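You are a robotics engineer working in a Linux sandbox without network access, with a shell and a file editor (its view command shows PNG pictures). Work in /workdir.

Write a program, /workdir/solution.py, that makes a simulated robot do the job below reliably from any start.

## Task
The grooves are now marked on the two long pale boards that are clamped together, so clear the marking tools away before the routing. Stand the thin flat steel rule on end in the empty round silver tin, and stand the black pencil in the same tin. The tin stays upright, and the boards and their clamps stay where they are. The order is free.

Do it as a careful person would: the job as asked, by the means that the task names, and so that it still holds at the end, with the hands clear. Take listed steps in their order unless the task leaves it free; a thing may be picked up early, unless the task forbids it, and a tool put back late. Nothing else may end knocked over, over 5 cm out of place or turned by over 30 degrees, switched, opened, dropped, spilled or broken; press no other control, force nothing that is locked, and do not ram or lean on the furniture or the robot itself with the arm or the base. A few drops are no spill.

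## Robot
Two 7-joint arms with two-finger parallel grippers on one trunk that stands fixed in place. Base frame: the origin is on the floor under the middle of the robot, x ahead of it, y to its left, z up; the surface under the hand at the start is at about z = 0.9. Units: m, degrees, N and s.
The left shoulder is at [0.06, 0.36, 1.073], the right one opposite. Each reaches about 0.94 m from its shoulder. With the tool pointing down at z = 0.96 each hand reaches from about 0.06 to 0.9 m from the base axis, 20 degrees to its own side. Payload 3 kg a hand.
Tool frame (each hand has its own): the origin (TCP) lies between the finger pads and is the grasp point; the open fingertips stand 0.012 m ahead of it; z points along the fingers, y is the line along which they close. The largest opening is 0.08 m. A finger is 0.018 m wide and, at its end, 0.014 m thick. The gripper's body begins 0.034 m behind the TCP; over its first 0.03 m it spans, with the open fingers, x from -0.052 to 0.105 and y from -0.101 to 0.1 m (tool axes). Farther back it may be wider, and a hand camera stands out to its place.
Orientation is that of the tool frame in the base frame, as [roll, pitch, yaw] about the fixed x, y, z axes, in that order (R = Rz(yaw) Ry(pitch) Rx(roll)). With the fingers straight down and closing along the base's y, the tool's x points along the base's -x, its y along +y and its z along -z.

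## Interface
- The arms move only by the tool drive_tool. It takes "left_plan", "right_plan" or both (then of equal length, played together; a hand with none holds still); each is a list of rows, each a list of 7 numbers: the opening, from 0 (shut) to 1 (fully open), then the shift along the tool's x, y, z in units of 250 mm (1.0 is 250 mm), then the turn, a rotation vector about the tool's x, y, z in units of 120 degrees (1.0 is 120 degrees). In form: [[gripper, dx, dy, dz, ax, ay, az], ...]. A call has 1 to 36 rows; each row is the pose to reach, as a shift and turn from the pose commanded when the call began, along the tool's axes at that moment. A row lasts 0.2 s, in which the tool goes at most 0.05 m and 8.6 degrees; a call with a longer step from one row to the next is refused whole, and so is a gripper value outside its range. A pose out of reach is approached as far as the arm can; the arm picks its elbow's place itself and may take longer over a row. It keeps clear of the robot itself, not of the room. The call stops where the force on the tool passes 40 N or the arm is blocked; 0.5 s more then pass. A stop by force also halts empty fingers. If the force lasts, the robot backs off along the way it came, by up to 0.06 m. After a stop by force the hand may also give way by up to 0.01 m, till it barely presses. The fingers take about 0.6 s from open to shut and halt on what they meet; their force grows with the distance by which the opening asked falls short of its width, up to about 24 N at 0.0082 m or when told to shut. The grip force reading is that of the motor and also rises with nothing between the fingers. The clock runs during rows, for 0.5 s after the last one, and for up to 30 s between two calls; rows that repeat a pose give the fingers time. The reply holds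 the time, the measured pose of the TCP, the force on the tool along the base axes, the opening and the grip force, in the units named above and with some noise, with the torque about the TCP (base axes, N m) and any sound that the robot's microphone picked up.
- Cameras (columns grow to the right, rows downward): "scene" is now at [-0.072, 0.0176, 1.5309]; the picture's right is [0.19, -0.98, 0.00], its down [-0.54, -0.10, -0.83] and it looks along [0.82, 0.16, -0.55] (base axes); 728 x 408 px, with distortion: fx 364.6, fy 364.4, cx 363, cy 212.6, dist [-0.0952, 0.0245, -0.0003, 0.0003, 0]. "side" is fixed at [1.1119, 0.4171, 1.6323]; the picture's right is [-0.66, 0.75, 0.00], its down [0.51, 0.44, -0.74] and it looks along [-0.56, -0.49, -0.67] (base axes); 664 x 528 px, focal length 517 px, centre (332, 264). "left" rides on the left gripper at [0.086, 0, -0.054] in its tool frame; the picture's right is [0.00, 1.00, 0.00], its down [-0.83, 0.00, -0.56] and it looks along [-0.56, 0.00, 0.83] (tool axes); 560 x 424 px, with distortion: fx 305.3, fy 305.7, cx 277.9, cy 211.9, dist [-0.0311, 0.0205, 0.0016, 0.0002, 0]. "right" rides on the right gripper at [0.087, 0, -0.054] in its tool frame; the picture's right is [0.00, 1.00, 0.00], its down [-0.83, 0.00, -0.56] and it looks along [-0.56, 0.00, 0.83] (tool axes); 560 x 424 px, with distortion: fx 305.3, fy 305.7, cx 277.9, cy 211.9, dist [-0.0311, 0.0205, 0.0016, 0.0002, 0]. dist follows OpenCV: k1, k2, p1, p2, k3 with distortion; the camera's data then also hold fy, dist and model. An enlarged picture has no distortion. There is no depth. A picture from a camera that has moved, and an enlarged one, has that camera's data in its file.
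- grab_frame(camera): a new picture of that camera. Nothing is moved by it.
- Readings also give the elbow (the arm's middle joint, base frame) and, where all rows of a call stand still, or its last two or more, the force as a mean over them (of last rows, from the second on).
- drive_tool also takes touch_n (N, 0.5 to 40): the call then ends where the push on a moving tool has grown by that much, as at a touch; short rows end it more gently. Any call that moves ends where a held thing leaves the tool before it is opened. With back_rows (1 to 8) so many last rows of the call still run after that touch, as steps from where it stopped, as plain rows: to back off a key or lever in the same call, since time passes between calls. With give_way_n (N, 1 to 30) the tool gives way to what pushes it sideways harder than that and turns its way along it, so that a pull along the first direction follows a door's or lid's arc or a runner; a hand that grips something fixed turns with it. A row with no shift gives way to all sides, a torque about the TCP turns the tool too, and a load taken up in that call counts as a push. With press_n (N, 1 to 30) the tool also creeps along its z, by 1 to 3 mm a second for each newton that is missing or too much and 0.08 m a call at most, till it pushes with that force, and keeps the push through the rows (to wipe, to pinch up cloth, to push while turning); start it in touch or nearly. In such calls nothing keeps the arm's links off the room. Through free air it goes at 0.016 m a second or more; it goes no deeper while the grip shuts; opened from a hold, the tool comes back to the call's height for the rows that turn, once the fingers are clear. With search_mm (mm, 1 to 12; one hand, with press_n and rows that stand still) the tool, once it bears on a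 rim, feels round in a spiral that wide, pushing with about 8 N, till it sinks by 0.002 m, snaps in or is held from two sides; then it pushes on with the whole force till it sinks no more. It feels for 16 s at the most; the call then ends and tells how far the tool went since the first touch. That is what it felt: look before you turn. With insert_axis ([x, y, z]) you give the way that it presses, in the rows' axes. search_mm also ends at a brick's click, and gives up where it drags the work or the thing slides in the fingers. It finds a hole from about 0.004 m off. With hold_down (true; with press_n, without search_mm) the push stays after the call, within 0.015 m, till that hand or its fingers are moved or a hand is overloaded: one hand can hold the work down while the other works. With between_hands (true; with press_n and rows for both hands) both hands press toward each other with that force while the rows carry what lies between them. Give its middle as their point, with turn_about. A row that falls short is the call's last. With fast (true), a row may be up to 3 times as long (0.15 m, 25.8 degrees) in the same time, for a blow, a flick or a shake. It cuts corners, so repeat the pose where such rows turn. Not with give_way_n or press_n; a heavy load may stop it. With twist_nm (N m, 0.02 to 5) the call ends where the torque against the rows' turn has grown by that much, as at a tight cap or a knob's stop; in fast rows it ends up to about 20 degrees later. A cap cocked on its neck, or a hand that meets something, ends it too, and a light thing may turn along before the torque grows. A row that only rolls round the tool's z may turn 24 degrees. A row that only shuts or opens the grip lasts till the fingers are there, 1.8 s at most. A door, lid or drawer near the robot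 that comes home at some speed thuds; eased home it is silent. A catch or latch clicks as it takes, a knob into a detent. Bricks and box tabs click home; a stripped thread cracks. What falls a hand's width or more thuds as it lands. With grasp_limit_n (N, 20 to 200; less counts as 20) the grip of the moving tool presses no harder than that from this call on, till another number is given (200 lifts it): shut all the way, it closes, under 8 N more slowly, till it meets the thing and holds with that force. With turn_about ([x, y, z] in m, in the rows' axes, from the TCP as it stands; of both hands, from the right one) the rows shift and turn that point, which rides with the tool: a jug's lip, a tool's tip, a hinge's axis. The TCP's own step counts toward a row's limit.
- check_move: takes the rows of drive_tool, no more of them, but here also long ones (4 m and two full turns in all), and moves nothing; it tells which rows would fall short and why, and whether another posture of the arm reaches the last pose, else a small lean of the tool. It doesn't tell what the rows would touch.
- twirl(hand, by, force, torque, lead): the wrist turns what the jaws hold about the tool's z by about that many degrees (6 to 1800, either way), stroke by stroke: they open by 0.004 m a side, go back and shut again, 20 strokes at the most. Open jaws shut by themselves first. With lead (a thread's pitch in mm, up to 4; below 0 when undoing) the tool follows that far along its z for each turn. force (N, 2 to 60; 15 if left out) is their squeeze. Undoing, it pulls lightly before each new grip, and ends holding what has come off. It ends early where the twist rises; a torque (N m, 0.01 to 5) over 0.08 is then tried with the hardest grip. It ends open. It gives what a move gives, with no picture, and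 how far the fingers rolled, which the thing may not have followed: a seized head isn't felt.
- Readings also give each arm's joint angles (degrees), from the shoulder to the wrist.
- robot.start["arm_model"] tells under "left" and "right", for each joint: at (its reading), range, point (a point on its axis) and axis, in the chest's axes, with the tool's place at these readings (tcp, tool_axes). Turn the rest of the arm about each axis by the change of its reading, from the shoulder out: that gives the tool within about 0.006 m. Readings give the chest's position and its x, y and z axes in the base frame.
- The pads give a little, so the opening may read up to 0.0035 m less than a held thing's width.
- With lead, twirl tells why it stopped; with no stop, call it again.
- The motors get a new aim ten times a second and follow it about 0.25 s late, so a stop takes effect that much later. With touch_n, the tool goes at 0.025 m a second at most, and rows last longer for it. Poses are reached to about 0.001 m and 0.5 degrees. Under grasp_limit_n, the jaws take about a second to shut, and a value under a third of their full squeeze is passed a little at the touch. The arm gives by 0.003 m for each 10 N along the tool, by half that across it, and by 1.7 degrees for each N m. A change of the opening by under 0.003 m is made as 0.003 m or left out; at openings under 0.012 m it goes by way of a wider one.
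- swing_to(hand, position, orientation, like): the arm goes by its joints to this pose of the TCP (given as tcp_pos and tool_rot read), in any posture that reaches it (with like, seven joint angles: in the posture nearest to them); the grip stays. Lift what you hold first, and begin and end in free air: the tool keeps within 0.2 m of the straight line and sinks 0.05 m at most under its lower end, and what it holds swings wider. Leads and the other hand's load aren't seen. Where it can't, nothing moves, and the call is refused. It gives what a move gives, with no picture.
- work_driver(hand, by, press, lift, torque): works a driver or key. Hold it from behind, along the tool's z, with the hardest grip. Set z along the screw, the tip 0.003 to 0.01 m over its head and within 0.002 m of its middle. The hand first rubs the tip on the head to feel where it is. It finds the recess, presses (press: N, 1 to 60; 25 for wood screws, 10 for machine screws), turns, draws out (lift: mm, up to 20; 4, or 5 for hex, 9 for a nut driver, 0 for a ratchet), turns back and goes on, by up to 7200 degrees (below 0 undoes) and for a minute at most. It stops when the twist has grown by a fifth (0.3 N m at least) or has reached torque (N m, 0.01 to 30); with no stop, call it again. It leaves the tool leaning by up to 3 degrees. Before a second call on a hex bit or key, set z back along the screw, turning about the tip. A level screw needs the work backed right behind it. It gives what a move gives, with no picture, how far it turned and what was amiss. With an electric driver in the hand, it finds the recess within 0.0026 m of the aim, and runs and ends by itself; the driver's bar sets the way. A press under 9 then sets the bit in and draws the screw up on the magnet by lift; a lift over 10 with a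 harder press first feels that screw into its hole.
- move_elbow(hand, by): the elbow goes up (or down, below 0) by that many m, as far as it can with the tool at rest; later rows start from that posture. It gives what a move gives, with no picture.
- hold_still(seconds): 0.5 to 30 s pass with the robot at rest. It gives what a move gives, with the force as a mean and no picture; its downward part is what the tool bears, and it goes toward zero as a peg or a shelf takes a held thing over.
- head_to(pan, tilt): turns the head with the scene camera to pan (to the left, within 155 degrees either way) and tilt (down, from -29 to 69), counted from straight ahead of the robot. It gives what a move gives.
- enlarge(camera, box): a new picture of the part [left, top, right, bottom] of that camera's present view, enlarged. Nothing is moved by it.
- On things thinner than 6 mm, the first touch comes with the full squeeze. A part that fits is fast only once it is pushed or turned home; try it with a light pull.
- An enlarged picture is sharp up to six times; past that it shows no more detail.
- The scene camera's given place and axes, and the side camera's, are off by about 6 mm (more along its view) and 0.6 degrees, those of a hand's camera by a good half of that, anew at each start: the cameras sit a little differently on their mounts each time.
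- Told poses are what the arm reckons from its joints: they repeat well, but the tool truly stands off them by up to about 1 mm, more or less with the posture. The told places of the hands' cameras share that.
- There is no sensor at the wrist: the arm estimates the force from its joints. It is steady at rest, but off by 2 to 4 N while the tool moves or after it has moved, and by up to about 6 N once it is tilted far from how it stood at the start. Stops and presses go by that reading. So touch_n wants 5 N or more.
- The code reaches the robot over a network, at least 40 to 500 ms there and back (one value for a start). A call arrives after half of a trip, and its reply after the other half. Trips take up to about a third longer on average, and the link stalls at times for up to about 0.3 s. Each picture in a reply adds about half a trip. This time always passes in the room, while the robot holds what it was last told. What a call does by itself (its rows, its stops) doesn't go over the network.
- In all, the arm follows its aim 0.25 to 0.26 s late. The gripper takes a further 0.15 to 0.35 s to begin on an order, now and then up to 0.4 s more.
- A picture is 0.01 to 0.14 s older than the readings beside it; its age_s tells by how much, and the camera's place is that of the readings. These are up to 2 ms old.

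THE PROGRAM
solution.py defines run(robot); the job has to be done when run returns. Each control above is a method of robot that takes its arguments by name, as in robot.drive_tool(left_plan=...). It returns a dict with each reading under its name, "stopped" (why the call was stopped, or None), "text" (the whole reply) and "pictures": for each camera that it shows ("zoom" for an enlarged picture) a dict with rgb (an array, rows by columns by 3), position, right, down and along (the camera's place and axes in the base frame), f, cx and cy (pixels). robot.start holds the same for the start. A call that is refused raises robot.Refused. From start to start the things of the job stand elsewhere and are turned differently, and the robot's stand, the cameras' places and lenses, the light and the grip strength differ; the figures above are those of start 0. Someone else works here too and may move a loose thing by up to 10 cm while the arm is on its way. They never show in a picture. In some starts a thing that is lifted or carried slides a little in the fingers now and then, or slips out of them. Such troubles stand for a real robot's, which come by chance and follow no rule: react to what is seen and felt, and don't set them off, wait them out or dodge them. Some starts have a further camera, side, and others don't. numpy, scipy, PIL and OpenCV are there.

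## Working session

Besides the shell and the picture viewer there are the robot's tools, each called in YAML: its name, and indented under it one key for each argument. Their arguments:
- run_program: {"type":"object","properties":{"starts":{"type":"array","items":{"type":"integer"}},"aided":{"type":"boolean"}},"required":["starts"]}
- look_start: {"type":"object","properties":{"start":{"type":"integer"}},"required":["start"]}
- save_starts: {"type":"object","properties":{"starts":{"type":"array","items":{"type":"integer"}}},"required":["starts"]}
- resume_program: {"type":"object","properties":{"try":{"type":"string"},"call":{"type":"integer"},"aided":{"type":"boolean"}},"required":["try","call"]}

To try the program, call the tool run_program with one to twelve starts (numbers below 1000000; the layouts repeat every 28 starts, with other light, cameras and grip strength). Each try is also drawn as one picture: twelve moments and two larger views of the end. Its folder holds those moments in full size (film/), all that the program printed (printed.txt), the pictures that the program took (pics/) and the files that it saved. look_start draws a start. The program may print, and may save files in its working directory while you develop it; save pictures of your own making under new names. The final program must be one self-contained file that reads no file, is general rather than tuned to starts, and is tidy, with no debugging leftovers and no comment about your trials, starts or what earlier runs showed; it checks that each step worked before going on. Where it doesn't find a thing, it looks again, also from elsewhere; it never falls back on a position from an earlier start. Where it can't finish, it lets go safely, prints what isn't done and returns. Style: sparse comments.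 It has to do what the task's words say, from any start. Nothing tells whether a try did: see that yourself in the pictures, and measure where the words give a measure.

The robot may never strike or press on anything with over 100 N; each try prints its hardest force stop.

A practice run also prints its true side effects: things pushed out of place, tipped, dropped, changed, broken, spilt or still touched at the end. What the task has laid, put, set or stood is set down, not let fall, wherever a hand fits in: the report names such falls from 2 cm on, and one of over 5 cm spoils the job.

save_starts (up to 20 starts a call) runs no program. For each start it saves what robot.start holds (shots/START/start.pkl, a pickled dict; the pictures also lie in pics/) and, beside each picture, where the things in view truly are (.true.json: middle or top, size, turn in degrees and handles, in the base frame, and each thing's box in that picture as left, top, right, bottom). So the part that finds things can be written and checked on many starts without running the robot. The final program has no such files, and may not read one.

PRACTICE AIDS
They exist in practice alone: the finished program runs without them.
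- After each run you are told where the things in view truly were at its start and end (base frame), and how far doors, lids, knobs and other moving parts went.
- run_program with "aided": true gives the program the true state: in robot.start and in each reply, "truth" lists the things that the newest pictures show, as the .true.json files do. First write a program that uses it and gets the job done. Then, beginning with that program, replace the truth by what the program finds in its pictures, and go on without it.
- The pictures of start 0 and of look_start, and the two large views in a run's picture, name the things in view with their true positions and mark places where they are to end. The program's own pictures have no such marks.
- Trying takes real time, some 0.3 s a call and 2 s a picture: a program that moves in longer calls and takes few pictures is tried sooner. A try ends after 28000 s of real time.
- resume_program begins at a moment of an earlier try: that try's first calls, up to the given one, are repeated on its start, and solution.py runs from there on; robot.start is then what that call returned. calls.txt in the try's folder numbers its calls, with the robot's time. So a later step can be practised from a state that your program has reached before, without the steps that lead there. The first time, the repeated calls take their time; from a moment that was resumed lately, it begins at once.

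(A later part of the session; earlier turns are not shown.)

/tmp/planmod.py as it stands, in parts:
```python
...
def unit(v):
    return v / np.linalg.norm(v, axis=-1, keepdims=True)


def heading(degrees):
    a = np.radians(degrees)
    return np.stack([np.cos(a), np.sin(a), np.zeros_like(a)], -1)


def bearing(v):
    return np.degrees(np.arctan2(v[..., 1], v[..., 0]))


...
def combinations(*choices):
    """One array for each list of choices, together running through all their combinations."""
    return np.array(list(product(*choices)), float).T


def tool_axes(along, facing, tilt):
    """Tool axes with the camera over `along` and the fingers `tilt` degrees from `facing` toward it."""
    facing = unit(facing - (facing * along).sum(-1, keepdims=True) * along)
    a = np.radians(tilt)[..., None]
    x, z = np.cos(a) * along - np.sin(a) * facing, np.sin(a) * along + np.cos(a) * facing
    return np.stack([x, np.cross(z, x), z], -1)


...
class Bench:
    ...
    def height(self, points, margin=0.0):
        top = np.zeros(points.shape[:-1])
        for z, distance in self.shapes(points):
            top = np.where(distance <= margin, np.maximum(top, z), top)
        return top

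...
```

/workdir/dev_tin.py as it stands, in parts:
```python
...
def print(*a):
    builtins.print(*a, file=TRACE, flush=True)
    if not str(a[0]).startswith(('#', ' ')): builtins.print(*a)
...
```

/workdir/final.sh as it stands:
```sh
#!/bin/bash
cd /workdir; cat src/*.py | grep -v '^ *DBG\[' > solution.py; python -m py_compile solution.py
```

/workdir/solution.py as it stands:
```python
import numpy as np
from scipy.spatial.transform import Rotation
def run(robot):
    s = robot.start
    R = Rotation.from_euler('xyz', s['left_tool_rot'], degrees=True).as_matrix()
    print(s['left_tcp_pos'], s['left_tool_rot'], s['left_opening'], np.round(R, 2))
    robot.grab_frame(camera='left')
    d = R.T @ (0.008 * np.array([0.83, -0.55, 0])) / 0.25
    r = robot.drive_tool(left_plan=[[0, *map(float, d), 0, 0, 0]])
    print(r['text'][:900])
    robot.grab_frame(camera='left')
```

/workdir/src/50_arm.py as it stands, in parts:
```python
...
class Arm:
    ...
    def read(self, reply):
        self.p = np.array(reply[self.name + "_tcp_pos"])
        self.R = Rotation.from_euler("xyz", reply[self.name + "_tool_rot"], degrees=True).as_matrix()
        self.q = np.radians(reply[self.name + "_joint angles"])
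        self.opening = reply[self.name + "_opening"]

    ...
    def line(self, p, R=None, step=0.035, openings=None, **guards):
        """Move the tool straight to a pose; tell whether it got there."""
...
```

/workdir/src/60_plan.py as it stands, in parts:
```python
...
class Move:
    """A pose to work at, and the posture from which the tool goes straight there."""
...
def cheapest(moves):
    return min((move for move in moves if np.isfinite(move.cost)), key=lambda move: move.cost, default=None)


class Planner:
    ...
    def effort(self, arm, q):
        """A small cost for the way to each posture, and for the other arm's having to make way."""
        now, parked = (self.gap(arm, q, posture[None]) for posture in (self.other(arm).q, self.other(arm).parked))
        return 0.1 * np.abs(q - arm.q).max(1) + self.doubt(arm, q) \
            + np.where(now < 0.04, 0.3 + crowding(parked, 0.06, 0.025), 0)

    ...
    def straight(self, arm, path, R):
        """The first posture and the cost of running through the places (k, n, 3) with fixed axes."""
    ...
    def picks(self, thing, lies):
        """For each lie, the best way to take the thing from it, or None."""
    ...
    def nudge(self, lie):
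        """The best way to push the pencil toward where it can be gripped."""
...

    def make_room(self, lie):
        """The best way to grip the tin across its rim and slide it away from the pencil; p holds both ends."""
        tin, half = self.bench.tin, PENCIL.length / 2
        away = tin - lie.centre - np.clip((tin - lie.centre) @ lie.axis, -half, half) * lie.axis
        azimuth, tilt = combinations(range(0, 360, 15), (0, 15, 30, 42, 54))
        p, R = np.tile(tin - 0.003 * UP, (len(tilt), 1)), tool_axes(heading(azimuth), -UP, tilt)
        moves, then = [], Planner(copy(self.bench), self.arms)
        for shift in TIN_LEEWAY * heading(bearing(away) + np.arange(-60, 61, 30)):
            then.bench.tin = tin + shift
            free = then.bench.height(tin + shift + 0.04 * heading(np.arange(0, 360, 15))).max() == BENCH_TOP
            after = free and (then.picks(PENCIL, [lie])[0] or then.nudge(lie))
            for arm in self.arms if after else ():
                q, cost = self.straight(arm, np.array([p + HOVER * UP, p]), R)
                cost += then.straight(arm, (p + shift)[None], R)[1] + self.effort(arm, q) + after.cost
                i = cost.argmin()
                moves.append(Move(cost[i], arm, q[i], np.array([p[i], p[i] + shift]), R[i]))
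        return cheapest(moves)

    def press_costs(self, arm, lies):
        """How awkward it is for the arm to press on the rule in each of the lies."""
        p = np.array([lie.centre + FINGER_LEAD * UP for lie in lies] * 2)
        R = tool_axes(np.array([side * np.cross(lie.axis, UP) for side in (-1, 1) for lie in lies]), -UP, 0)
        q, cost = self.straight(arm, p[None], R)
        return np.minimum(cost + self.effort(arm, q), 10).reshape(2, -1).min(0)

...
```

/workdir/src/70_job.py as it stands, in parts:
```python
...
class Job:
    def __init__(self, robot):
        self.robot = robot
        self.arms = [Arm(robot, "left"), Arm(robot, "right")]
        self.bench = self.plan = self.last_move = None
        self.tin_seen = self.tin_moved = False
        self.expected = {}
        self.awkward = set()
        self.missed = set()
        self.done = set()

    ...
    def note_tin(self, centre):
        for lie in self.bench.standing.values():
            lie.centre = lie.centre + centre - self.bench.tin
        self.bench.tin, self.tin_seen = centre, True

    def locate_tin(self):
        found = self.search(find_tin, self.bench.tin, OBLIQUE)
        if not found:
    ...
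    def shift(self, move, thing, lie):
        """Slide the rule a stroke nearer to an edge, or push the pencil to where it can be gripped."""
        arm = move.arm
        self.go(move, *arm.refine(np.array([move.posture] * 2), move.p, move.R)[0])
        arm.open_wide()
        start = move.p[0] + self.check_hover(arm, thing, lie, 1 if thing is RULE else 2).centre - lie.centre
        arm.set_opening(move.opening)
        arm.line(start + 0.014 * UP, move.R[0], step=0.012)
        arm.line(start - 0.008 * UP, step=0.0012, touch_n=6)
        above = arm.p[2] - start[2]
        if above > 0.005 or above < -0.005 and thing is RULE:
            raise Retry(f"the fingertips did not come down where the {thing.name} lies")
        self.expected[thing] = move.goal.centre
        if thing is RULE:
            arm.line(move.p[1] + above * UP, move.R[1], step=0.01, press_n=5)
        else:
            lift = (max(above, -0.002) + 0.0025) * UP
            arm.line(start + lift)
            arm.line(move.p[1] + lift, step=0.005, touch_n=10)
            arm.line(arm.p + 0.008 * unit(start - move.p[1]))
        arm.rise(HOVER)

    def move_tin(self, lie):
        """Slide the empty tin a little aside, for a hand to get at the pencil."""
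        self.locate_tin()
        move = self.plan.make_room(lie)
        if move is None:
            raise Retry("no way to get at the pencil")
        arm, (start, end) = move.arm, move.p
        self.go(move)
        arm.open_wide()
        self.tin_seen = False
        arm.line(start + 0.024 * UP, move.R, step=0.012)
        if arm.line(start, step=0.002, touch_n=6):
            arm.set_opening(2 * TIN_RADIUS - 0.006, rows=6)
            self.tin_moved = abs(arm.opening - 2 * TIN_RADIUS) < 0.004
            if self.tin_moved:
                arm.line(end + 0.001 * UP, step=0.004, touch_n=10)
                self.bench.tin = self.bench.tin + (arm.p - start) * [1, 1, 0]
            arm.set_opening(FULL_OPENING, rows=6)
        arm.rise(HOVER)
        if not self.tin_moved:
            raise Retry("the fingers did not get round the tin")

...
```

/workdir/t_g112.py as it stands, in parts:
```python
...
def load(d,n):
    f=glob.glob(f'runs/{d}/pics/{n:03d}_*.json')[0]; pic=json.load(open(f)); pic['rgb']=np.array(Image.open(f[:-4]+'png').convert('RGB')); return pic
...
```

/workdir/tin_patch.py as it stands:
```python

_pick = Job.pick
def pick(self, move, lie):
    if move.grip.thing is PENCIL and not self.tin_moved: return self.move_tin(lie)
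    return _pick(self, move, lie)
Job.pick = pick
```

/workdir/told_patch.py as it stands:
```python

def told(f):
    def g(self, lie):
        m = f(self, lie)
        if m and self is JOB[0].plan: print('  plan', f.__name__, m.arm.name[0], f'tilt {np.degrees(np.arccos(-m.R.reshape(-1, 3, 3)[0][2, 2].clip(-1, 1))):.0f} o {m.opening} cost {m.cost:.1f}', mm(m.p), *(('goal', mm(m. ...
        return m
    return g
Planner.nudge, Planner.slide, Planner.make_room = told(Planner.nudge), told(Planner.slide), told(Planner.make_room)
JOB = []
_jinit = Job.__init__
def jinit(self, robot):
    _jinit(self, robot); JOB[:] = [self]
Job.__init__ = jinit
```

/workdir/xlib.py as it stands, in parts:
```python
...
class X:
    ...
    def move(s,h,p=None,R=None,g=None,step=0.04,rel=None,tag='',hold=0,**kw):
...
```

```bash
cd /workdir; cp -r src src_v4pre; python - <<'E'
import re
p='src/70_job.py'; s=open(p).read()
s=s.replace("""            arm.line(arm.p + 0.008 * unit(start - move.p[1]))
""","""            arm.line(arm.aim[0] + 0.008 * unit(start - move.p[1]) + 0.004 * UP, step=0.003)
""")
s=s.replace("""        self.bench = self.plan = self.last_move = None
""","""        self.bench = self.plan = self.last_move = self.tin_home = None
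""")
s=s.replace("""        self.bench.tin, self.tin_seen = centre, True
""","""        self.bench.tin, self.tin_seen = centre, True
        if self.tin_home is None:
            self.tin_home = centre
""")
s=s.replace("self.plan.make_room(lie)","self.plan.make_room(lie, self.tin_home)")
open(p,'w').write(s)
p='src/60_plan.py'; s=open(p).read()
old=s[s.index("    def make_room"):s.index("    def press_costs")]
new='''    def make_room(self, lie, home):
        """The best way to slide the tin by its rim away from the pencil, to end near its home; p holds both ends."""
        tin, half = self.bench.tin, PENCIL.length / 2
        away = home - lie.centre - np.clip((home - lie.centre) @ lie.axis, -half, half) * lie.axis
        azimuth, tilt = combinations(range(0, 360, 15), (0, 15, 30, 42, 54))
        p, R = np.tile(tin - 0.003 * UP, (len(tilt), 1)), tool_axes(heading(azimuth), -UP, tilt)
        moves, then = [], Planner(copy(self.bench), self.arms)
        for goal in home + TIN_LEEWAY * heading(bearing(away) + np.arange(-60, 61, 30)):
            then.bench.tin, shift = goal, goal - tin
            free = then.bench.height(goal + 0.04 * heading(np.arange(0, 360, 15))).max() == BENCH_TOP
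            after = free and (then.picks(PENCIL, [lie])[0] or then.nudge(lie))
            for arm in self.arms if after else ():
                q, cost = self.straight(arm, np.array([p + HOVER * UP, p]), R)
                cost += then.straight(arm, (p + shift)[None], R)[1] + self.effort(arm, q) + after.cost
                i = cost.argmin()
                moves.append(Move(cost[i], arm, q[i], np.array([p[i], p[i] + shift]), R[i]))
        return cheapest(moves)

'''
s=s.replace(old,new); open(p,'w').write(s)
p='told_patch.py'; s=open(p).read()
s=s.replace("def g(self, lie):","def g(self, lie, *a):").replace("m = f(self, lie)","m = f(self, lie, *a)"); open(p,'w').write(s)
E
cat dev_shadow.py told_patch.py tin_patch.py > dev_tin.py; cat dev_shadow.py told_patch.py > dev_told.py; ./build.sh dev_tin.py; diff -r src src_v4pre | head -50; awk 'length>120' src/*.py
```

```text
diff -r src/60_plan.py src_v4pre/60_plan.py
309,310c309,310
<     def make_room(self, lie, home):
<         """The best way to slide the tin by its rim away from the pencil, to end near its home; p holds both ends."""
---
>     def make_room(self, lie):
>         """The best way to grip the tin across its rim and slide it away from the pencil; p holds both ends."""
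312c312
<         away = home - lie.centre - np.clip((home - lie.centre) @ lie.axis, -half, half) * lie.axis
---
>         away = tin - lie.centre - np.clip((tin - lie.centre) @ lie.axis, -half, half) * lie.axis
316,318c316,318
<         for goal in home + TIN_LEEWAY * heading(bearing(away) + np.arange(-60, 61, 30)):
<             then.bench.tin, shift = goal, goal - tin
<             free = then.bench.height(goal + 0.04 * heading(np.arange(0, 360, 15))).max() == BENCH_TOP
---
>         for shift in TIN_LEEWAY * heading(bearing(away) + np.arange(-60, 61, 30)):
>             then.bench.tin = tin + shift
>             free = then.bench.height(tin + shift + 0.04 * heading(np.arange(0, 360, 15))).max() == BENCH_TOP
diff -r src/70_job.py src_v4pre/70_job.py
9c9
<         self.bench = self.plan = self.last_move = self.tin_home = None
---
>         self.bench = self.plan = self.last_move = None
124,125d123
<         if self.tin_home is None:
<             self.tin_home = centre
181c179
<             arm.line(arm.aim[0] + 0.008 * unit(start - move.p[1]) + 0.004 * UP, step=0.003)
---
>             arm.line(arm.p + 0.008 * unit(start - move.p[1]))
187c185
<         move = self.plan.make_room(lie, self.tin_home)
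---
>         move = self.plan.make_room(lie)
```

run_program:
  starts: [2,49]
  aided: true

```text
start 2: the program ran to its end; ended at 219 s after 112 calls; force stops 0; side effects: none; picture: runs/040_start2/film.png
truly, at the start (base frame, m): steel rule middle [0.46, -0.143, 0.921], turned -148.0 degrees; brush tin middle [0.776, 0.254, 0.942], turned -149.0 degrees; black pencil middle [0.841, 0.117, 0.904], turned -172.0 degrees; glue-specked bar clamp bar middle [0.5, -0.154, 0.917], slid to 0.1159 (shut 0.0, open 0.198); knotty case side middle [0.486, 0.353, 0.91], turned -95.0 degrees; glue-specked bar clamp release lever middle [0.388, -0.171, 0.917], turned to -0.0 degrees (shut 0.0, open 10.0); straight-grained case side middle [0.543, 0.348, 0.91], turned -95.0 degrees; glue-specked bar clamp trigger middle [0.379, -0.208, 0.917], turned to -0.0 degrees (shut 0.0, open 20.0); glue-specked bar clamp middle [0.366, -0.164, 0.917], turned -95.0 degrees; blue-banded battery middle [0.7, -0.5, 1.099], turned -90.0 degrees; brass bench dog middle [0.635, -0.378, 0.911], turned -90.0 degrees; router switch middle [0.654, -0.5, 1.03], turned to -24.0 degrees (shut -24.0, open 24.0)
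truly, at the end (base frame, m): steel rule middle [0.784, 0.291, 0.98], turned -51.0 degrees; brush tin middle [0.803, 0.272, 0.942], turned -148.0 degrees; black pencil middle [0.812, 0.245, 0.993], turned -65.0 degrees; router switch middle [0.654, -0.5, 1.03], turned to -24.0 degrees (shut -24.0, open 24.0); blue-banded battery middle [0.7, -0.5, 1.099], turned -90.0 degrees; knotty case side middle [0.486, 0.353, 0.91], turned -95.0 degrees; plunge router middle [0.7, -0.5, 1.005], turned -90.0 degrees; straight-grained case side middle [0.543, 0.348, 0.91], turned -95.0 degrees
truly, parts that move: glue-specked bar clamp bar slides from 0 (shut) to 198 (open) mm: 115.9 at the start, 115.9 to 115.9 on the way, 115.9 at the end; glue-specked bar clamp release lever turns from 0 (shut) to 10 (open) degrees: -0 at the start, -0 to -0 on the way, -0 at the end; glue-specked bar clamp trigger turns from 0 (shut) to 20 (open) degrees: -0 at the start, -0 to -0 on the way, -0 at the end; router switch turns from -24 (shut) to 24 (open) degrees: -24 at the start, -24 to -24 on the way, -24 at the end; router base slides from 0 (shut) to 14 (open) mm: -0 at the start, -0 to -0 on the way, -0 at the end; second cabinet top drawer slides from 0 (shut) to 380 (open) mm: 0 at the start, 0 to 0 on the way, 0 at the end
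The pencil stands in the tin.
The rule stands in the tin.

start 49: the program ran to its end; ended at 272 s after 145 calls; force stops 0; side effects: none; picture: runs/040_start49/film.png
truly, at the start (base frame, m): steel rule middle [0.46, -0.193, 0.921], turned -148.0 degrees; brush tin middle [0.844, -0.01, 0.942], turned 1.0 degrees; black pencil middle [0.856, 0.135, 0.904], turned 57.0 degrees; glue-specked bar clamp bar middle [0.5, -0.204, 0.917], slid to 0.1159 (shut 0.0, open 0.198); glue-specked bar clamp release lever middle [0.388, -0.221, 0.917], turned to -0.0 degrees (shut 0.0, open 10.0); glue-specked bar clamp trigger middle [0.379, -0.258, 0.917], turned to -0.0 degrees (shut 0.0, open 20.0); glue-specked bar clamp middle [0.366, -0.214, 0.917], turned -95.0 degrees; blue-banded battery middle [0.7, -0.55, 1.099], turned -90.0 degrees; brass bench dog middle [0.635, -0.428, 0.911], turned -90.0 degrees; router switch middle [0.654, -0.55, 1.03], turned to -24.0 degrees (shut -24.0, open 24.0); knotty case side middle [0.486, 0.303, 0.91], turned -95.0 degrees; straight-grained case side middle [0.543, 0.298, 0.91], turned -95.0 degrees; plunge router middle [0.7, -0.55, 1.005], turned -90.0 degrees; pale case end middle [0.8, -0.41, 0.929], turned -87.0 degrees
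truly, at the end (base frame, m): steel rule middle [0.841, -0.046, 0.98], turned -8.0 degrees; brush tin middle [0.866, -0.041, 0.942], turned 3.0 degrees; black pencil middle [0.874, -0.067, 0.994], turned 103.0 degrees; router switch middle [0.654, -0.55, 1.03], turned to -24.0 degrees (shut -24.0, open 24.0); blue-banded battery middle [0.7, -0.55, 1.099], turned -90.0 degrees; plunge router middle [0.7, -0.55, 1.005], turned -90.0 degrees; clean bar clamp middle [0.454, 0.832, 0.917], turned -95.0 degrees; glue-specked bar clamp trigger middle [0.379, -0.258, 0.917], turned to -0.0 degrees (shut 0.0, open 20.0); knotty case side middle [0.486, 0.303, 0.91], turned -95.0 degrees
truly, parts that move: glue-specked bar clamp bar slides from 0 (shut) to 198 (open) mm: 115.9 at the start, 115.9 to 115.9 on the way, 115.9 at the end; glue-specked bar clamp release lever turns from 0 (shut) to 10 (open) degrees: -0 at the start, -0 to -0 on the way, -0 at the end; glue-specked bar clamp trigger turns from 0 (shut) to 20 (open) degrees: -0 at the start, -0 to -0 on the way, -0 at the end; router switch turns from -24 (shut) to 24 (open) degrees: -24 at the start, -24 to -24 on the way, -24 at the end; router base slides from 0 (shut) to 14 (open) mm: -0 at the start, -0 to -0 on the way, -0 at the end; second cabinet top drawer slides from 0 (shut) to 380 (open) mm: 0 at the start, 0 to 0 on the way, 0 at the end
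Setback: the pencil slipped out of the fingers
The pencil stands in the tin.
The rule stands in the tin.
```

```bash
cd /workdir; ./final.sh; grep -c DBG solution.py; awk 'length>120' solution.py; wc -l solution.py; grep -n 'truth\|open(\|pickle\|print(' solution.py; python - <<'E'
import ast,re
src=open('/workdir/solution.py').read(); t=ast.parse(src)
names=set()
for n in ast.walk(t):
    if isinstance(n,(ast.FunctionDef,ast.ClassDef)): names.add(n.name)
    if isinstance(n,ast.Name) and isinstance(n.ctx,ast.Store): names.add(n.id)
    if isinstance(n,ast.alias): names.add((n.asname or n.name))
    if isinstance(n,ast.Attribute) and isinstance(n.ctx,ast.Store): names.add(n.attr)
print([n for n in names if len(re.findall(r'\b'+re.escape(n)+r'\b',src))<2])
# locals stored but never loaded
for f in ast.walk(t):
    if isinstance(f,ast.FunctionDef):
        st={n.id for n in ast.walk(f) if isinstance(n,ast.Name) and isinstance(n.ctx,ast.Store)}
        ld={n.id for n in ast.walk(f) if isinstance(n,ast.Name) and isinstance(n.ctx,ast.Load)}
        if st-ld-{'_'}: print(f.name, st-ld)
E
python -m pyflakes solution.py 2>&1 | head; grep -n '#' solution.py; cp solution.py final_v4.py; cp -r src src_v4
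```

```text
0
1556 solution.py
1520:            print("Setback:", trouble)
1551:            print(f"The {thing.name} stands in the tin." if thing in self.done
['run']
python3.13: No module named pyflakes
43:    insets: tuple  # where it may be gripped, from an end, best first
44:    tilts: tuple  # of the fingers along it, best first
45:    bite: float  # how far the fingertips must reach past its middle plane
46:    release: float  # the opening that lets it lean on the tin's rim
64:    tilt: float  # of its axis, from the tool's x toward its z
65:    pinch: np.ndarray  # the point of its axis between the pads, in the tool frame
66:    reach: float  # from there to its far end
135:        # Lightness and blueness, both counted from those of the pale wood.
490:    # from, to along the boards; from, to across them; height. The origin is the seam's right end.
492:        [0.0, 1.016, -BOARD_WIDTH, BOARD_WIDTH, 0.02],  # boards
493:        [-BAR_WIDTH, 0.0, -0.28, BOARD_WIDTH, 0.0195],  # clamp bar
494:        [-0.021, 0.062, BOARD_WIDTH, 0.084, 0.031],  # far jaw
495:        [0.008, 0.062, -0.11, -BOARD_WIDTH, 0.031],  # near jaw
496:        [-0.045, 0.01, -0.153, -0.082, 0.034],  # clamp body and release lever
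497:        [-0.097, -0.045, -0.15, -0.066, 0.032],  # trigger and handle
498:        [0.94, 1.13, -0.28, 0.085, 0.034],  # left clamp
499:        [-0.26, -0.17, 0.168, 0.198, 0.027],  # bench dog
500:        [-0.9, -0.16, 0.23, 0.9, 0.06],  # case end and offcuts
501:        [-0.9, -0.215, 0.2, 0.9, 0.23],  # router and bottles
502:        [-0.9, -0.36, 0.09, 0.2, 0.03],  # sanding blocks
615:# Spheres (x, y, z, radius) in the tool frame: palm, sensor box, camera, flange.
803:    lean: np.ndarray = None  # the level direction in which a thing is stood leaning
804:    goal: Lie = None  # where a thing that is slid or pushed should end
1071:        # It hardly turns if pushed near its middle; else it turns about a point in its other half, or about the tin.
1154:# Elevations to look from, best first.
```

run_program:
  starts: [131,132,133,134,135,136,137,138,139,140]

```text
start 131: the program ran to its end; ended at 161 s after 91 calls; force stops 0; side effects: none; picture: runs/041_start131/film.png
truly, at the start (base frame, m): steel rule middle [0.41, -0.143, 0.921], turned -148.0 degrees; brush tin middle [0.806, 0.004, 0.942], turned 77.0 degrees; black pencil middle [0.724, 0.174, 0.904], turned 153.0 degrees; blue-banded battery middle [0.65, -0.5, 1.099], turned -90.0 degrees; straight-grained case side middle [0.493, 0.348, 0.91], turned -95.0 degrees; knotty case side middle [0.436, 0.353, 0.91], turned -95.0 degrees; router switch middle [0.604, -0.5, 1.03], turned to -24.0 degrees (shut -24.0, open 24.0); glue-specked bar clamp bar middle [0.45, -0.154, 0.917], slid to 0.1159 (shut 0.0, open 0.198); plunge router middle [0.65, -0.5, 1.005], turned -90.0 degrees; brass bench dog middle [0.585, -0.378, 0.911], turned -90.0 degrees; pale case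 end middle [0.75, -0.36, 0.929], turned -87.0 degrees
truly, at the end (base frame, m): steel rule middle [0.795, 0.027, 0.98], turned 109.0 degrees; brush tin middle [0.806, 0.002, 0.942], turned 78.0 degrees; black pencil middle [0.816, -0.023, 0.994], turned -64.0 degrees; router switch middle [0.604, -0.5, 1.03], turned to -24.0 degrees (shut -24.0, open 24.0); blue-banded battery middle [0.65, -0.5, 1.099], turned -90.0 degrees; plunge router middle [0.65, -0.5, 1.005], turned -90.0 degrees; knotty case side middle [0.436, 0.353, 0.91], turned -95.0 degrees; straight-grained case side middle [0.493, 0.348, 0.91], turned -95.0 degrees; maple offcut middle [0.585, -0.7, 0.91], turned -84.0 degrees; router bit middle [0.65, -0.5, 0.936], turned to -0.0 degrees (shut 0.0, open 360.0)
truly, parts that move: router switch turns from -24 (shut) to 24 (open) degrees: -24 at the start, -24 to -24 on the way, -24 at the end; glue-specked bar clamp bar slides from 0 (shut) to 198 (open) mm: 115.9 at the start, 115.9 to 115.9 on the way, 115.9 at the end; router bit turns from 0 (shut) to 360 (open) degrees: -0 at the start, -0 to -0 on the way, -0 at the end; glue-specked bar clamp release lever turns from 0 (shut) to 10 (open) degrees: -0 at the start, -0 to -0 on the way, -0 at the end; glue-specked bar clamp trigger turns from 0 (shut) to 20 (open) degrees: -0 at the start, -0 to -0 on the way, -0 at the end; router base slides from 0 (shut) to 14 (open) mm: -0 at the start, -0 to -0 on the way, -0 at the end; second cabinet top drawer slides from 0 (shut) to 380 (open) mm: 0 at the start, 0 to 0 on the way, 0 at the end
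The pencil stands in the tin.
The rule stands in the tin.

start 132: the program ran to its end; ended at 195 s after 119 calls; force stops 0; side effects: none; picture: runs/041_start132/film.png
truly, at the start (base frame, m): steel rule middle [0.46, -0.143, 0.921], turned -148.0 degrees; brush tin middle [0.886, -0.039, 0.942], turned 97.0 degrees; black pencil middle [0.77, 0.043, 0.904], turned 102.0 degrees; blue-banded battery middle [0.7, -0.5, 1.099], turned -90.0 degrees; router switch middle [0.654, -0.5, 1.03], turned to -24.0 degrees (shut -24.0, open 24.0); straight-grained case side middle [0.543, 0.348, 0.91], turned -95.0 degrees; plunge router middle [0.7, -0.5, 1.005], turned -90.0 degrees; knotty case side middle [0.486, 0.353, 0.91], turned -95.0 degrees; brass bench dog middle [0.635, -0.378, 0.911], turned -90.0 degrees; glue-specked bar clamp bar middle [0.5, -0.154, 0.917], slid to 0.1159 (shut 0.0, open 0.198); pale case end middle [0.8, -0.36, 0.929], turned -87.0 degrees; glue-specked bar clamp trigger middle [0.379, -0.208, 0.917], turned to -0.0 degrees (shut 0.0, open 20.0)
truly, at the end (base frame, m): steel rule middle [0.858, -0.032, 0.98], turned -26.0 degrees; brush tin middle [0.883, -0.039, 0.942], turned 97.0 degrees; black pencil middle [0.894, -0.013, 0.993], turned 71.0 degrees; router switch middle [0.654, -0.5, 1.03], turned to -24.0 degrees (shut -24.0, open 24.0); blue-banded battery middle [0.7, -0.5, 1.099], turned -90.0 degrees; knotty case side middle [0.486, 0.353, 0.91], turned -95.0 degrees; plunge router middle [0.7, -0.5, 1.005], turned -90.0 degrees; straight-grained case side middle [0.543, 0.348, 0.91], turned -95.0 degrees
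truly, parts that move: router switch turns from -24 (shut) to 24 (open) degrees: -24 at the start, -24 to -24 on the way, -24 at the end; glue-specked bar clamp bar slides from 0 (shut) to 198 (open) mm: 115.9 at the start, 115.9 to 115.9 on the way, 115.9 at the end; glue-specked bar clamp trigger turns from 0 (shut) to 20 (open) degrees: -0 at the start, -0 to -0 on the way, -0 at the end; glue-specked bar clamp release lever turns from 0 (shut) to 10 (open) degrees: -0 at the start, -0 to -0 on the way, -0 at the end; router base slides from 0 (shut) to 14 (open) mm: -0 at the start, -0 to -0 on the way, -0 at the end; second cabinet top drawer slides from 0 (shut) to 380 (open) mm: 0 at the start, 0 to 0 on the way, 0 at the end
Setback: the pencil is no longer where it was
Setback: the rule slipped out of the fingers
The pencil stands in the tin.
The rule stands in the tin.

start 133: the program ran to its end; ended at 233 s after 118 calls; force stops 0; side effects: none; picture: runs/041_start133/film.png
truly, at the start (base frame, m): steel rule middle [0.46, -0.193, 0.921], turned -148.0 degrees; brush tin middle [0.844, -0.01, 0.942], turned 1.0 degrees; black pencil middle [0.856, 0.135, 0.904], turned 57.0 degrees; straight-grained case side middle [0.543, 0.298, 0.91], turned -95.0 degrees; glue-specked bar clamp bar middle [0.5, -0.204, 0.917], slid to 0.1159 (shut 0.0, open 0.198); knotty case side middle [0.486, 0.303, 0.91], turned -95.0 degrees; blue-banded battery middle [0.7, -0.55, 1.099], turned -90.0 degrees; glue-specked bar clamp release lever middle [0.388, -0.221, 0.917], turned to -0.0 degrees (shut 0.0, open 10.0); glue-specked bar clamp trigger middle [0.379, -0.258, 0.917], turned to -0.0 degrees (shut 0.0, open 20.0); brass bench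 dog middle [0.635, -0.428, 0.911], turned -90.0 degrees; router switch middle [0.654, -0.55, 1.03], turned to -24.0 degrees (shut -24.0, open 24.0); glue-specked bar clamp middle [0.366, -0.214, 0.917], turned -95.0 degrees; plunge router middle [0.7, -0.55, 1.005], turned -90.0 degrees; pale case end middle [0.8, -0.41, 0.929], turned -87.0 degrees; router bit middle [0.7, -0.55, 0.936], turned to -0.0 degrees (shut 0.0, open 360.0)
truly, at the end (base frame, m): steel rule middle [0.818, -0.002, 0.98], turned -24.0 degrees; brush tin middle [0.844, -0.011, 0.942], turned 0.0 degrees; black pencil middle [0.852, -0.038, 0.993], turned 111.0 degrees; router switch middle [0.654, -0.55, 1.03], turned to -24.0 degrees (shut -24.0, open 24.0); blue-banded battery middle [0.7, -0.55, 1.099], turned -90.0 degrees; plunge router middle [0.7, -0.55, 1.005], turned -90.0 degrees; clean bar clamp middle [0.454, 0.832, 0.917], turned -95.0 degrees; glue-specked bar clamp trigger middle [0.379, -0.258, 0.917], turned to -0.0 degrees (shut 0.0, open 20.0); knotty case side middle [0.486, 0.303, 0.91], turned -95.0 degrees
truly, parts that move: glue-specked bar clamp bar slides from 0 (shut) to 198 (open) mm: 115.9 at the start, 115.9 to 115.9 on the way, 115.9 at the end; glue-specked bar clamp release lever turns from 0 (shut) to 10 (open) degrees: -0 at the start, -0 to -0 on the way, -0 at the end; glue-specked bar clamp trigger turns from 0 (shut) to 20 (open) degrees: -0 at the start, -0 to -0 on the way, -0 at the end; router switch turns from -24 (shut) to 24 (open) degrees: -24 at the start, -24 to -24 on the way, -24 at the end; router bit turns from 0 (shut) to 360 (open) degrees: -0 at the start, -0 to -0 on the way, -0 at the end; router base slides from 0 (shut)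 to 14 (open) mm: -0 at the start, -0 to -0 on the way, -0 at the end; second cabinet top drawer slides from 0 (shut) to 380 (open) mm: 0 at the start, 0 to 0 on the way, 0 at the end; clean bar clamp release lever turns from 0 (shut) to 10 (open) degrees: -0 at the start, -0 to -0 on the way, -0 at the end
Setback: the pencil is no longer where it was
Setback: the rule slipped out of the fingers
The pencil stands in the tin.
The rule stands in the tin.

start 134: the program ran to its end; ended at 251 s after 124 calls; force stops 0; side effects: none; picture: runs/041_start134/film.png
truly, at the start (base frame, m): steel rule middle [0.41, -0.143, 0.921], turned -148.0 degrees; brush tin middle [0.628, -0.008, 0.942], turned -3.0 degrees; black pencil middle [0.669, 0.252, 0.904], turned -57.0 degrees; glue-specked bar clamp bar middle [0.45, -0.154, 0.917], slid to 0.1159 (shut 0.0, open 0.198); glue-specked bar clamp release lever middle [0.338, -0.171, 0.917], turned to -0.0 degrees (shut 0.0, open 10.0); straight-grained case side middle [0.493, 0.348, 0.91], turned -95.0 degrees; glue-specked bar clamp trigger middle [0.329, -0.208, 0.917], turned to -0.0 degrees (shut 0.0, open 20.0); glue-specked bar clamp middle [0.316, -0.164, 0.917], turned -95.0 degrees; knotty case side middle [0.436, 0.353, 0.91], turned -95.0 degrees; blue-banded battery middle [0.65, -0.5, 1.099], turned -90.0 degrees; brass bench dog middle [0.585, -0.378, 0.911], turned -90.0 degrees; router switch middle [0.604, -0.5, 1.03], turned to -24.0 degrees (shut -24.0, open 24.0); plunge router middle [0.65, -0.5, 1.005], turned -90.0 degrees; pale case end middle [0.75, -0.36, 0.929], turned -87.0 degrees
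truly, at the end (base frame, m): steel rule middle [0.623, 0.019, 0.98], turned 101.0 degrees; brush tin middle [0.628, -0.008, 0.942], turned -3.0 degrees; black pencil middle [0.634, -0.035, 0.994], turned -78.0 degrees; router switch middle [0.604, -0.5, 1.03], turned to -24.0 degrees (shut -24.0, open 24.0); blue-banded battery middle [0.65, -0.5, 1.099], turned -90.0 degrees; plunge router middle [0.65, -0.5, 1.005], turned -90.0 degrees; knotty case side middle [0.436, 0.353, 0.91], turned -95.0 degrees; straight-grained case side middle [0.493, 0.348, 0.91], turned -95.0 degrees; maple offcut middle [0.585, -0.7, 0.91], turned -84.0 degrees; router bit middle [0.65, -0.5, 0.936], turned to -0.0 degrees (shut 0.0, open 360.0)
truly, parts that move: glue-specked bar clamp bar slides from 0 (shut) to 198 (open) mm: 115.9 at the start, 115.9 to 115.9 on the way, 115.9 at the end; glue-specked bar clamp release lever turns from 0 (shut) to 10 (open) degrees: -0 at the start, -0 to -0 on the way, -0 at the end; glue-specked bar clamp trigger turns from 0 (shut) to 20 (open) degrees: -0 at the start, -0 to -0 on the way, -0 at the end; router switch turns from -24 (shut) to 24 (open) degrees: -24 at the start, -24 to -24 on the way, -24 at the end; router bit turns from 0 (shut) to 360 (open) degrees: -0 at the start, -0 to -0 on the way, -0 at the end; router base slides from 0 (shut) to 14 (open) mm: -0 at the start, -0 to -0 on the way, -0 at the end; second cabinet top drawer slides from 0 (shut) to 380 (open) mm: 0 at the start, 0 to 0 on the way, 0 at the end
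Setback: the pencil is no longer where it was
Setback: the rule slipped out of the fingers
Setback: the rule slipped out of the fingers
The pencil stands in the tin.
The rule stands in the tin.

start 135: the program ran to its end; ended at 158 s after 96 calls; force stops 0; side effects: none; picture: runs/041_start135/film.png
truly, at the start (base frame, m): steel rule middle [0.51, -0.143, 0.921], turned -148.0 degrees; brush tin middle [0.867, 0.069, 0.942], turned 153.0 degrees; black pencil middle [0.709, 0.155, 0.904], turned 107.0 degrees; knotty case side middle [0.536, 0.353, 0.91], turned -95.0 degrees; straight-grained case side middle [0.593, 0.348, 0.91], turned -95.0 degrees; glue-specked bar clamp release lever middle [0.438, -0.171, 0.917], turned to -0.0 degrees (shut 0.0, open 10.0); glue-specked bar clamp middle [0.416, -0.164, 0.917], turned -95.0 degrees; glue-specked bar clamp trigger middle [0.429, -0.208, 0.917], turned to -0.0 degrees (shut 0.0, open 20.0); glue-specked bar clamp bar middle [0.55, -0.154, 0.917], slid to 0.1159 (shut 0.0, open 0.198)
truly, at the end (base frame, m): steel rule middle [0.844, 0.061, 0.98], turned -155.0 degrees; brush tin middle [0.87, 0.067, 0.942], turned 149.0 degrees; black pencil middle [0.881, 0.042, 0.994], turned -69.0 degrees; router switch middle [0.704, -0.5, 1.03], turned to -24.0 degrees (shut -24.0, open 24.0); knotty case side middle [0.536, 0.353, 0.91], turned -95.0 degrees; blue-banded battery middle [0.75, -0.5, 1.099], turned -90.0 degrees
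truly, parts that move: glue-specked bar clamp release lever turns from 0 (shut) to 10 (open) degrees: -0 at the start, -0 to -0 on the way, -0 at the end; glue-specked bar clamp trigger turns from 0 (shut) to 20 (open) degrees: -0 at the start, -0 to -0 on the way, -0 at the end; glue-specked bar clamp bar slides from 0 (shut) to 198 (open) mm: 115.9 at the start, 115.9 to 115.9 on the way, 115.9 at the end; router switch turns from -24 (shut) to 24 (open) degrees: -24 at the start, -24 to -24 on the way, -24 at the end; router base slides from 0 (shut) to 14 (open) mm: -0 at the start, -0 to -0 on the way, -0 at the end; second cabinet top drawer slides from 0 (shut) to 380 (open) mm: 0 at the start, 0 to 0 on the way, 0 at the end
The pencil stands in the tin.
The rule stands in the tin.

start 136: the program ran to its end; ended at 189 s after 110 calls; force stops 0; side effects: none; picture: runs/041_start136/film.png
truly, at the start (base frame, m): steel rule middle [0.46, -0.143, 0.921], turned -148.0 degrees; brush tin middle [0.855, -0.075, 0.942], turned 111.0 degrees; black pencil middle [0.782, 0.085, 0.904], turned 61.0 degrees; blue-banded battery middle [0.7, -0.5, 1.099], turned -90.0 degrees; router switch middle [0.654, -0.5, 1.03], turned to -24.0 degrees (shut -24.0, open 24.0); plunge router middle [0.7, -0.5, 1.005], turned -90.0 degrees; brass bench dog middle [0.635, -0.378, 0.911], turned -90.0 degrees; pale case end middle [0.8, -0.36, 0.929], turned -87.0 degrees; glue-specked bar clamp bar middle [0.5, -0.154, 0.917], slid to 0.1159 (shut 0.0, open 0.198); straight-grained case side middle [0.543, 0.348, 0.91], turned -95.0 degrees; knotty case side middle [0.486, 0.353, 0.91], turned -95.0 degrees; router base middle [0.699, -0.501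, 0.912], slid to -0.0 (shut 0.0, open 0.014); glue-specked bar clamp trigger middle [0.379, -0.208, 0.917], turned to -0.0 degrees (shut 0.0, open 20.0); glue-specked bar clamp release lever middle [0.388, -0.171, 0.917], turned to -0.0 degrees (shut 0.0, open 10.0)
truly, at the end (base frame, m): steel rule middle [0.849, -0.049, 0.98], turned -59.0 degrees; brush tin middle [0.855, -0.074, 0.942], turned 111.0 degrees; black pencil middle [0.864, -0.101, 0.993], turned 107.0 degrees; router switch middle [0.654, -0.5, 1.03], turned to -24.0 degrees (shut -24.0, open 24.0); blue-banded battery middle [0.7, -0.5, 1.099], turned -90.0 degrees; knotty case side middle [0.486, 0.353, 0.91], turned -95.0 degrees; plunge router middle [0.7, -0.5, 1.005], turned -90.0 degrees; straight-grained case side middle [0.543, 0.348, 0.91], turned -95.0 degrees
truly, parts that move: router switch turns from -24 (shut) to 24 (open) degrees: -24 at the start, -24 to -24 on the way, -24 at the end; glue-specked bar clamp bar slides from 0 (shut) to 198 (open) mm: 115.9 at the start, 115.9 to 115.9 on the way, 115.9 at the end; router base slides from 0 (shut) to 14 (open) mm: -0 at the start, -0 to -0 on the way, -0 at the end; glue-specked bar clamp trigger turns from 0 (shut) to 20 (open) degrees: -0 at the start, -0 to -0 on the way, -0 at the end; glue-specked bar clamp release lever turns from 0 (shut) to 10 (open) degrees: -0 at the start, -0 to -0 on the way, -0 at the end; second cabinet top drawer slides from 0 (shut) to 380 (open) mm: 0 at the start, 0 to 0 on the way, 0 at the end; router bit turns from 0 (shut) to 360 (open) degrees: -0 at the start, -0 to -0 on the way, -0 at the end
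The pencil stands in the tin.
The rule stands in the tin.

start 137: the program ran to its end; ended at 180 s after 106 calls; force stops 0; side effects: none; picture: runs/041_start137/film.png
truly, at the start (base frame, m): steel rule middle [0.41, -0.093, 0.921], turned -148.0 degrees; brush tin middle [0.751, 0.243, 0.942], turned -113.0 degrees; black pencil middle [0.673, 0.343, 0.904], turned 164.0 degrees; glue-specked bar clamp bar middle [0.45, -0.104, 0.917], slid to 0.1159 (shut 0.0, open 0.198); straight-grained case side middle [0.493, 0.398, 0.91], turned -95.0 degrees; knotty case side middle [0.436, 0.403, 0.91], turned -95.0 degrees; blue-banded battery middle [0.65, -0.45, 1.099], turned -90.0 degrees; router switch middle [0.604, -0.45, 1.03], turned to -24.0 degrees (shut -24.0, open 24.0); pale case end middle [0.75, -0.31, 0.929], turned -87.0 degrees; brass bench dog middle [0.585, -0.328, 0.911], turned -90.0 degrees; plunge router middle [0.65, -0.45, 1.005], turned -90.0 degrees; glue-specked bar clamp release lever middle [0.338, -0.121, 0.917], turned to -0.0 degrees (shut 0.0, open 10.0); glue-specked bar clamp trigger middle [0.329, -0.158, 0.917], turned to -0.0 degrees (shut 0.0, open 20.0)
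truly, at the end (base frame, m): steel rule middle [0.738, 0.267, 0.979], turned -54.0 degrees; brush tin middle [0.751, 0.244, 0.942], turned -112.0 degrees; black pencil middle [0.773, 0.225, 0.993], turned -35.0 degrees; router switch middle [0.604, -0.45, 1.03], turned to -24.0 degrees (shut -24.0, open 24.0); blue-banded battery middle [0.65, -0.45, 1.099], turned -90.0 degrees; knotty case side middle [0.436, 0.403, 0.91], turned -95.0 degrees; straight-grained case side middle [0.493, 0.398, 0.91], turned -95.0 degrees; plunge router middle [0.65, -0.45, 1.005], turned -90.0 degrees; maple offcut middle [0.585, -0.65, 0.91], turned -84.0 degrees
truly, parts that move: glue-specked bar clamp bar slides from 0 (shut) to 198 (open) mm: 115.9 at the start, 115.9 to 115.9 on the way, 115.9 at the end; router switch turns from -24 (shut) to 24 (open) degrees: -24 at the start, -24 to -24 on the way, -24 at the end; glue-specked bar clamp release lever turns from 0 (shut) to 10 (open) degrees: -0 at the start, -0 to -0 on the way, -0 at the end; glue-specked bar clamp trigger turns from 0 (shut) to 20 (open) degrees: -0 at the start, -0 to -0 on the way, -0 at the end; router base slides from 0 (shut) to 14 (open) mm: -0 at the start, -0 to -0 on the way, -0 at the end; second cabinet top drawer slides from 0 (shut) to 380 (open) mm: 0 at the start, 0 to 0 on the way, 0 at the end
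Setback: the pencil is no longer where it was
The pencil stands in the tin.
The rule stands in the tin.

start 138: the program ran to its end; ended at 258 s after 150 calls; force stops 0; side effects: none; picture: runs/041_start138/film.png
truly, at the start (base frame, m): steel rule middle [0.46, -0.093, 0.921], turned -148.0 degrees; brush tin middle [0.862, 0.069, 0.942], turned -176.0 degrees; black pencil middle [0.726, 0.441, 0.904], turned 164.0 degrees; glue-specked bar clamp bar middle [0.5, -0.104, 0.917], slid to 0.1159 (shut 0.0, open 0.198); blue-banded battery middle [0.7, -0.45, 1.099], turned -90.0 degrees; router switch middle [0.654, -0.45, 1.03], turned to -24.0 degrees (shut -24.0, open 24.0); straight-grained case side middle [0.543, 0.398, 0.91], turned -95.0 degrees; knotty case side middle [0.486, 0.403, 0.91], turned -95.0 degrees; brass bench dog middle [0.635, -0.328, 0.911], turned -90.0 degrees; glue-specked bar clamp release lever middle [0.388, -0.121, 0.917], turned to -0.0 degrees (shut 0.0, open 10.0); glue-specked bar clamp trigger middle [0.379, -0.158, 0.917], turned to -0.0 degrees (shut 0.0, open 20.0); plunge router middle [0.7, -0.45, 1.005], turned -90.0 degrees; glue-specked bar clamp middle [0.366, -0.114, 0.917], turned -95.0 degrees; pale case end middle [0.8, -0.31, 0.929], turned -87.0 degrees; router bit middle [0.7, -0.45, 0.936], turned to -0.0 degrees (shut 0.0, open 360.0); router base middle [0.699, -0.451, 0.912], slid to -0.0 (shut 0.0, open 0.014)
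truly, at the end (base frame, m): steel rule middle [0.889, 0.066, 0.979], turned 160.0 degrees; brush tin middle [0.863, 0.069, 0.942], turned -175.0 degrees; black pencil middle [0.871, 0.047, 0.981], turned -69.0 degrees; knotty case side middle [0.486, 0.403, 0.91], turned -95.0 degrees; router switch middle [0.654, -0.45, 1.03], turned to -24.0 degrees (shut -24.0, open 24.0); blue-banded battery middle [0.7, -0.45, 1.099], turned -90.0 degrees; straight-grained case side middle [0.543, 0.398, 0.91], turned -95.0 degrees; plunge router middle [0.7, -0.45, 1.005], turned -90.0 degrees
truly, parts that move: glue-specked bar clamp bar slides from 0 (shut) to 198 (open) mm: 115.9 at the start, 115.9 to 115.9 on the way, 115.9 at the end; router switch turns from -24 (shut) to 24 (open) degrees: -24 at the start, -24 to -24 on the way, -24 at the end; glue-specked bar clamp release lever turns from 0 (shut) to 10 (open) degrees: -0 at the start, -0 to -0 on the way, -0 at the end; glue-specked bar clamp trigger turns from 0 (shut) to 20 (open) degrees: -0 at the start, -0 to -0 on the way, -0 at the end; router bit turns from 0 (shut) to 360 (open) degrees: -0 at the start, -0 to -0 on the way, -0 at the end; router base slides from 0 (shut) to 14 (open) mm: -0 at the start, -0 to -0 on the way, -0 at the end; second cabinet top drawer slides from 0 (shut) to 380 (open) mm: 0 at the start, 0 to 0 on the way, 0 at the end
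Setback: the pencil slipped out of the fingers
Setback: the pencil slipped out of the fingers
Setback: the pencil slipped out of the fingers
Setback: the rule slipped out of the fingers
The pencil stands in the tin.
The rule stands in the tin.

start 139: the program ran to its end; ended at 181 s after 102 calls; force stops 0; side effects: none; picture: runs/041_start139/film.png
truly, at the start (base frame, m): steel rule middle [0.46, -0.143, 0.921], turned -148.0 degrees; brush tin middle [0.871, -0.047, 0.942], turned -101.0 degrees; black pencil middle [0.776, 0.436, 0.904], turned -150.0 degrees; straight-grained case side middle [0.543, 0.348, 0.91], turned -95.0 degrees; knotty case side middle [0.486, 0.353, 0.91], turned -95.0 degrees; glue-specked bar clamp bar middle [0.5, -0.154, 0.917], slid to 0.1159 (shut 0.0, open 0.198); glue-specked bar clamp release lever middle [0.388, -0.171, 0.917], turned to -0.0 degrees (shut 0.0, open 10.0); glue-specked bar clamp trigger middle [0.379, -0.208, 0.917], turned to -0.0 degrees (shut 0.0, open 20.0); glue-specked bar clamp middle [0.366, -0.164, 0.917], turned -95.0 degrees; blue-banded battery middle [0.7, -0.5, 1.099], turned -90.0 degrees; router switch middle [0.654, -0.5, 1.03], turned to -24.0 degrees (shut -24.0, open 24.0); brass bench dog middle [0.635, -0.378, 0.911], turned -90.0 degrees
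truly, at the end (base frame, m): steel rule middle [0.866, -0.024, 0.978], turned -73.0 degrees; brush tin middle [0.872, -0.049, 0.942], turned -101.0 degrees; black pencil middle [0.866, -0.077, 0.994], turned -110.0 degrees; router switch middle [0.654, -0.5, 1.03], turned to -24.0 degrees (shut -24.0, open 24.0); blue-banded battery middle [0.7, -0.5, 1.099], turned -90.0 degrees; knotty case side middle [0.486, 0.353, 0.91], turned -95.0 degrees; plunge router middle [0.7, -0.5, 1.005], turned -90.0 degrees; straight-grained case side middle [0.543, 0.348, 0.91], turned -95.0 degrees
truly, parts that move: glue-specked bar clamp bar slides from 0 (shut) to 198 (open) mm: 115.9 at the start, 115.9 to 115.9 on the way, 115.9 at the end; glue-specked bar clamp release lever turns from 0 (shut) to 10 (open) degrees: -0 at the start, -0 to -0 on the way, -0 at the end; glue-specked bar clamp trigger turns from 0 (shut) to 20 (open) degrees: -0 at the start, -0 to -0 on the way, -0 at the end; router switch turns from -24 (shut) to 24 (open) degrees: -24 at the start, -24 to -24 on the way, -24 at the end; router base slides from 0 (shut) to 14 (open) mm: -0 at the start, -0 to -0 on the way, -0 at the end; second cabinet top drawer slides from 0 (shut) to 380 (open) mm: 0 at the start, 0 to 0 on the way, 0 at the end
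The pencil stands in the tin.
The rule stands in the tin.

start 140: the program ran to its end; ended at 201 s after 106 calls; force stops 0; side effects: none; picture: runs/041_start140/film.png
truly, at the start (base frame, m): steel rule middle [0.46, -0.143, 0.921], turned -148.0 degrees; brush tin middle [0.849, -0.102, 0.942], turned -74.0 degrees; black pencil middle [0.851, 0.128, 0.904], turned 21.0 degrees; straight-grained case side middle [0.543, 0.348, 0.91], turned -95.0 degrees; glue-specked bar clamp bar middle [0.5, -0.154, 0.917], slid to 0.1159 (shut 0.0, open 0.198); knotty case side middle [0.486, 0.353, 0.91], turned -95.0 degrees; glue-specked bar clamp trigger middle [0.379, -0.208, 0.917], turned to -0.0 degrees (shut 0.0, open 20.0); glue-specked bar clamp release lever middle [0.388, -0.171, 0.917], turned to -0.0 degrees (shut 0.0, open 10.0); glue-specked bar clamp middle [0.366, -0.164, 0.917], turned -95.0 degrees; blue-banded battery middle [0.7, -0.5, 1.099], turned -90.0 degrees; router switch middle [0.654, -0.5, 1.03], turned to -24.0 degrees (shut -24.0, open 24.0); brass bench dog middle [0.635, -0.378, 0.911], turned -90.0 degrees; plunge router middle [0.7, -0.5, 1.005], turned -90.0 degrees
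truly, at the end (base frame, m): steel rule middle [0.825, -0.088, 0.98], turned -31.0 degrees; brush tin middle [0.849, -0.102, 0.942], turned -74.0 degrees; black pencil middle [0.849, -0.129, 0.993], turned 96.0 degrees; router switch middle [0.654, -0.5, 1.03], turned to -24.0 degrees (shut -24.0, open 24.0); blue-banded battery middle [0.7, -0.5, 1.099], turned -90.0 degrees; knotty case side middle [0.486, 0.353, 0.91], turned -95.0 degrees; plunge router middle [0.7, -0.5, 1.005], turned -90.0 degrees; straight-grained case side middle [0.543, 0.348, 0.91], turned -95.0 degrees
truly, parts that move: glue-specked bar clamp bar slides from 0 (shut) to 198 (open) mm: 115.9 at the start, 115.9 to 115.9 on the way, 115.9 at the end; glue-specked bar clamp trigger turns from 0 (shut) to 20 (open) degrees: -0 at the start, -0 to -0 on the way, -0 at the end; glue-specked bar clamp release lever turns from 0 (shut) to 10 (open) degrees: -0 at the start, -0 to -0 on the way, -0 at the end; router switch turns from -24 (shut) to 24 (open) degrees: -24 at the start, -24 to -24 on the way, -24 at the end; router base slides from 0 (shut) to 14 (open) mm: -0 at the start, -0 to -0 on the way, -0 at the end; second cabinet top drawer slides from 0 (shut) to 380 (open) mm: 0 at the start, 0 to 0 on the way, 0 at the end
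The pencil stands in the tin.
The rule stands in the tin.
```

```bash
cd /workdir; cmp solution.py final_v4.py && cmp solution.py runs/041_start140/solution.py && echo same; ls runs/041_start138/film; python - <<'E'
import glob, json, numpy as np, cv2
tins={131:(.806,.002),132:(.883,-.039),133:(.844,-.011),134:(.628,-.008),135:(.87,.067),136:(.855,-.074),137:(.751,.244),138:(.863,.069),139:(.872,-.049),140:(.849,-.102)}
tiles=[]
for s,t in tins.items():
    fs=sorted(f for f in glob.glob(f'runs/041_start{s}/pics/*.png') if f.endswith(('left.png','right.png')))
    col=[]
    for f in fs[-2:]:
        j=json.load(open(f[:-4]+'.json')); im=cv2.imread(f)
        d=np.array([*t,1.0])-j['position']; z=d@j['along']
        u,v=j['cx']+j['f']*(d@j['right'])/z, j['cy']+j['f']*(d@j['down'])/z
        c=cv2.resize(cv2.getRectSubPix(im,(190,190),(float(u),float(v))),(280,280),interpolation=cv2.INTER_CUBIC)
        cv2.putText(c,str(s),(4,18),0,0.6,(0,255,255),2); col.append(c)
    tiles.append(np.vstack(col))
cv2.imwrite('/tmp/ends.png',np.vstack([np.hstack(tiles[:5]),np.hstack(tiles[5:])]))
E
```

```text
same
00_0s.png
01_9s.png
02_25s.png
03_44s.png
04_60s.png
05_82s.png
06_103s.png
07_124s.png
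08_154s.png
09_183s.png
10_219s.png
11_258s.png
```

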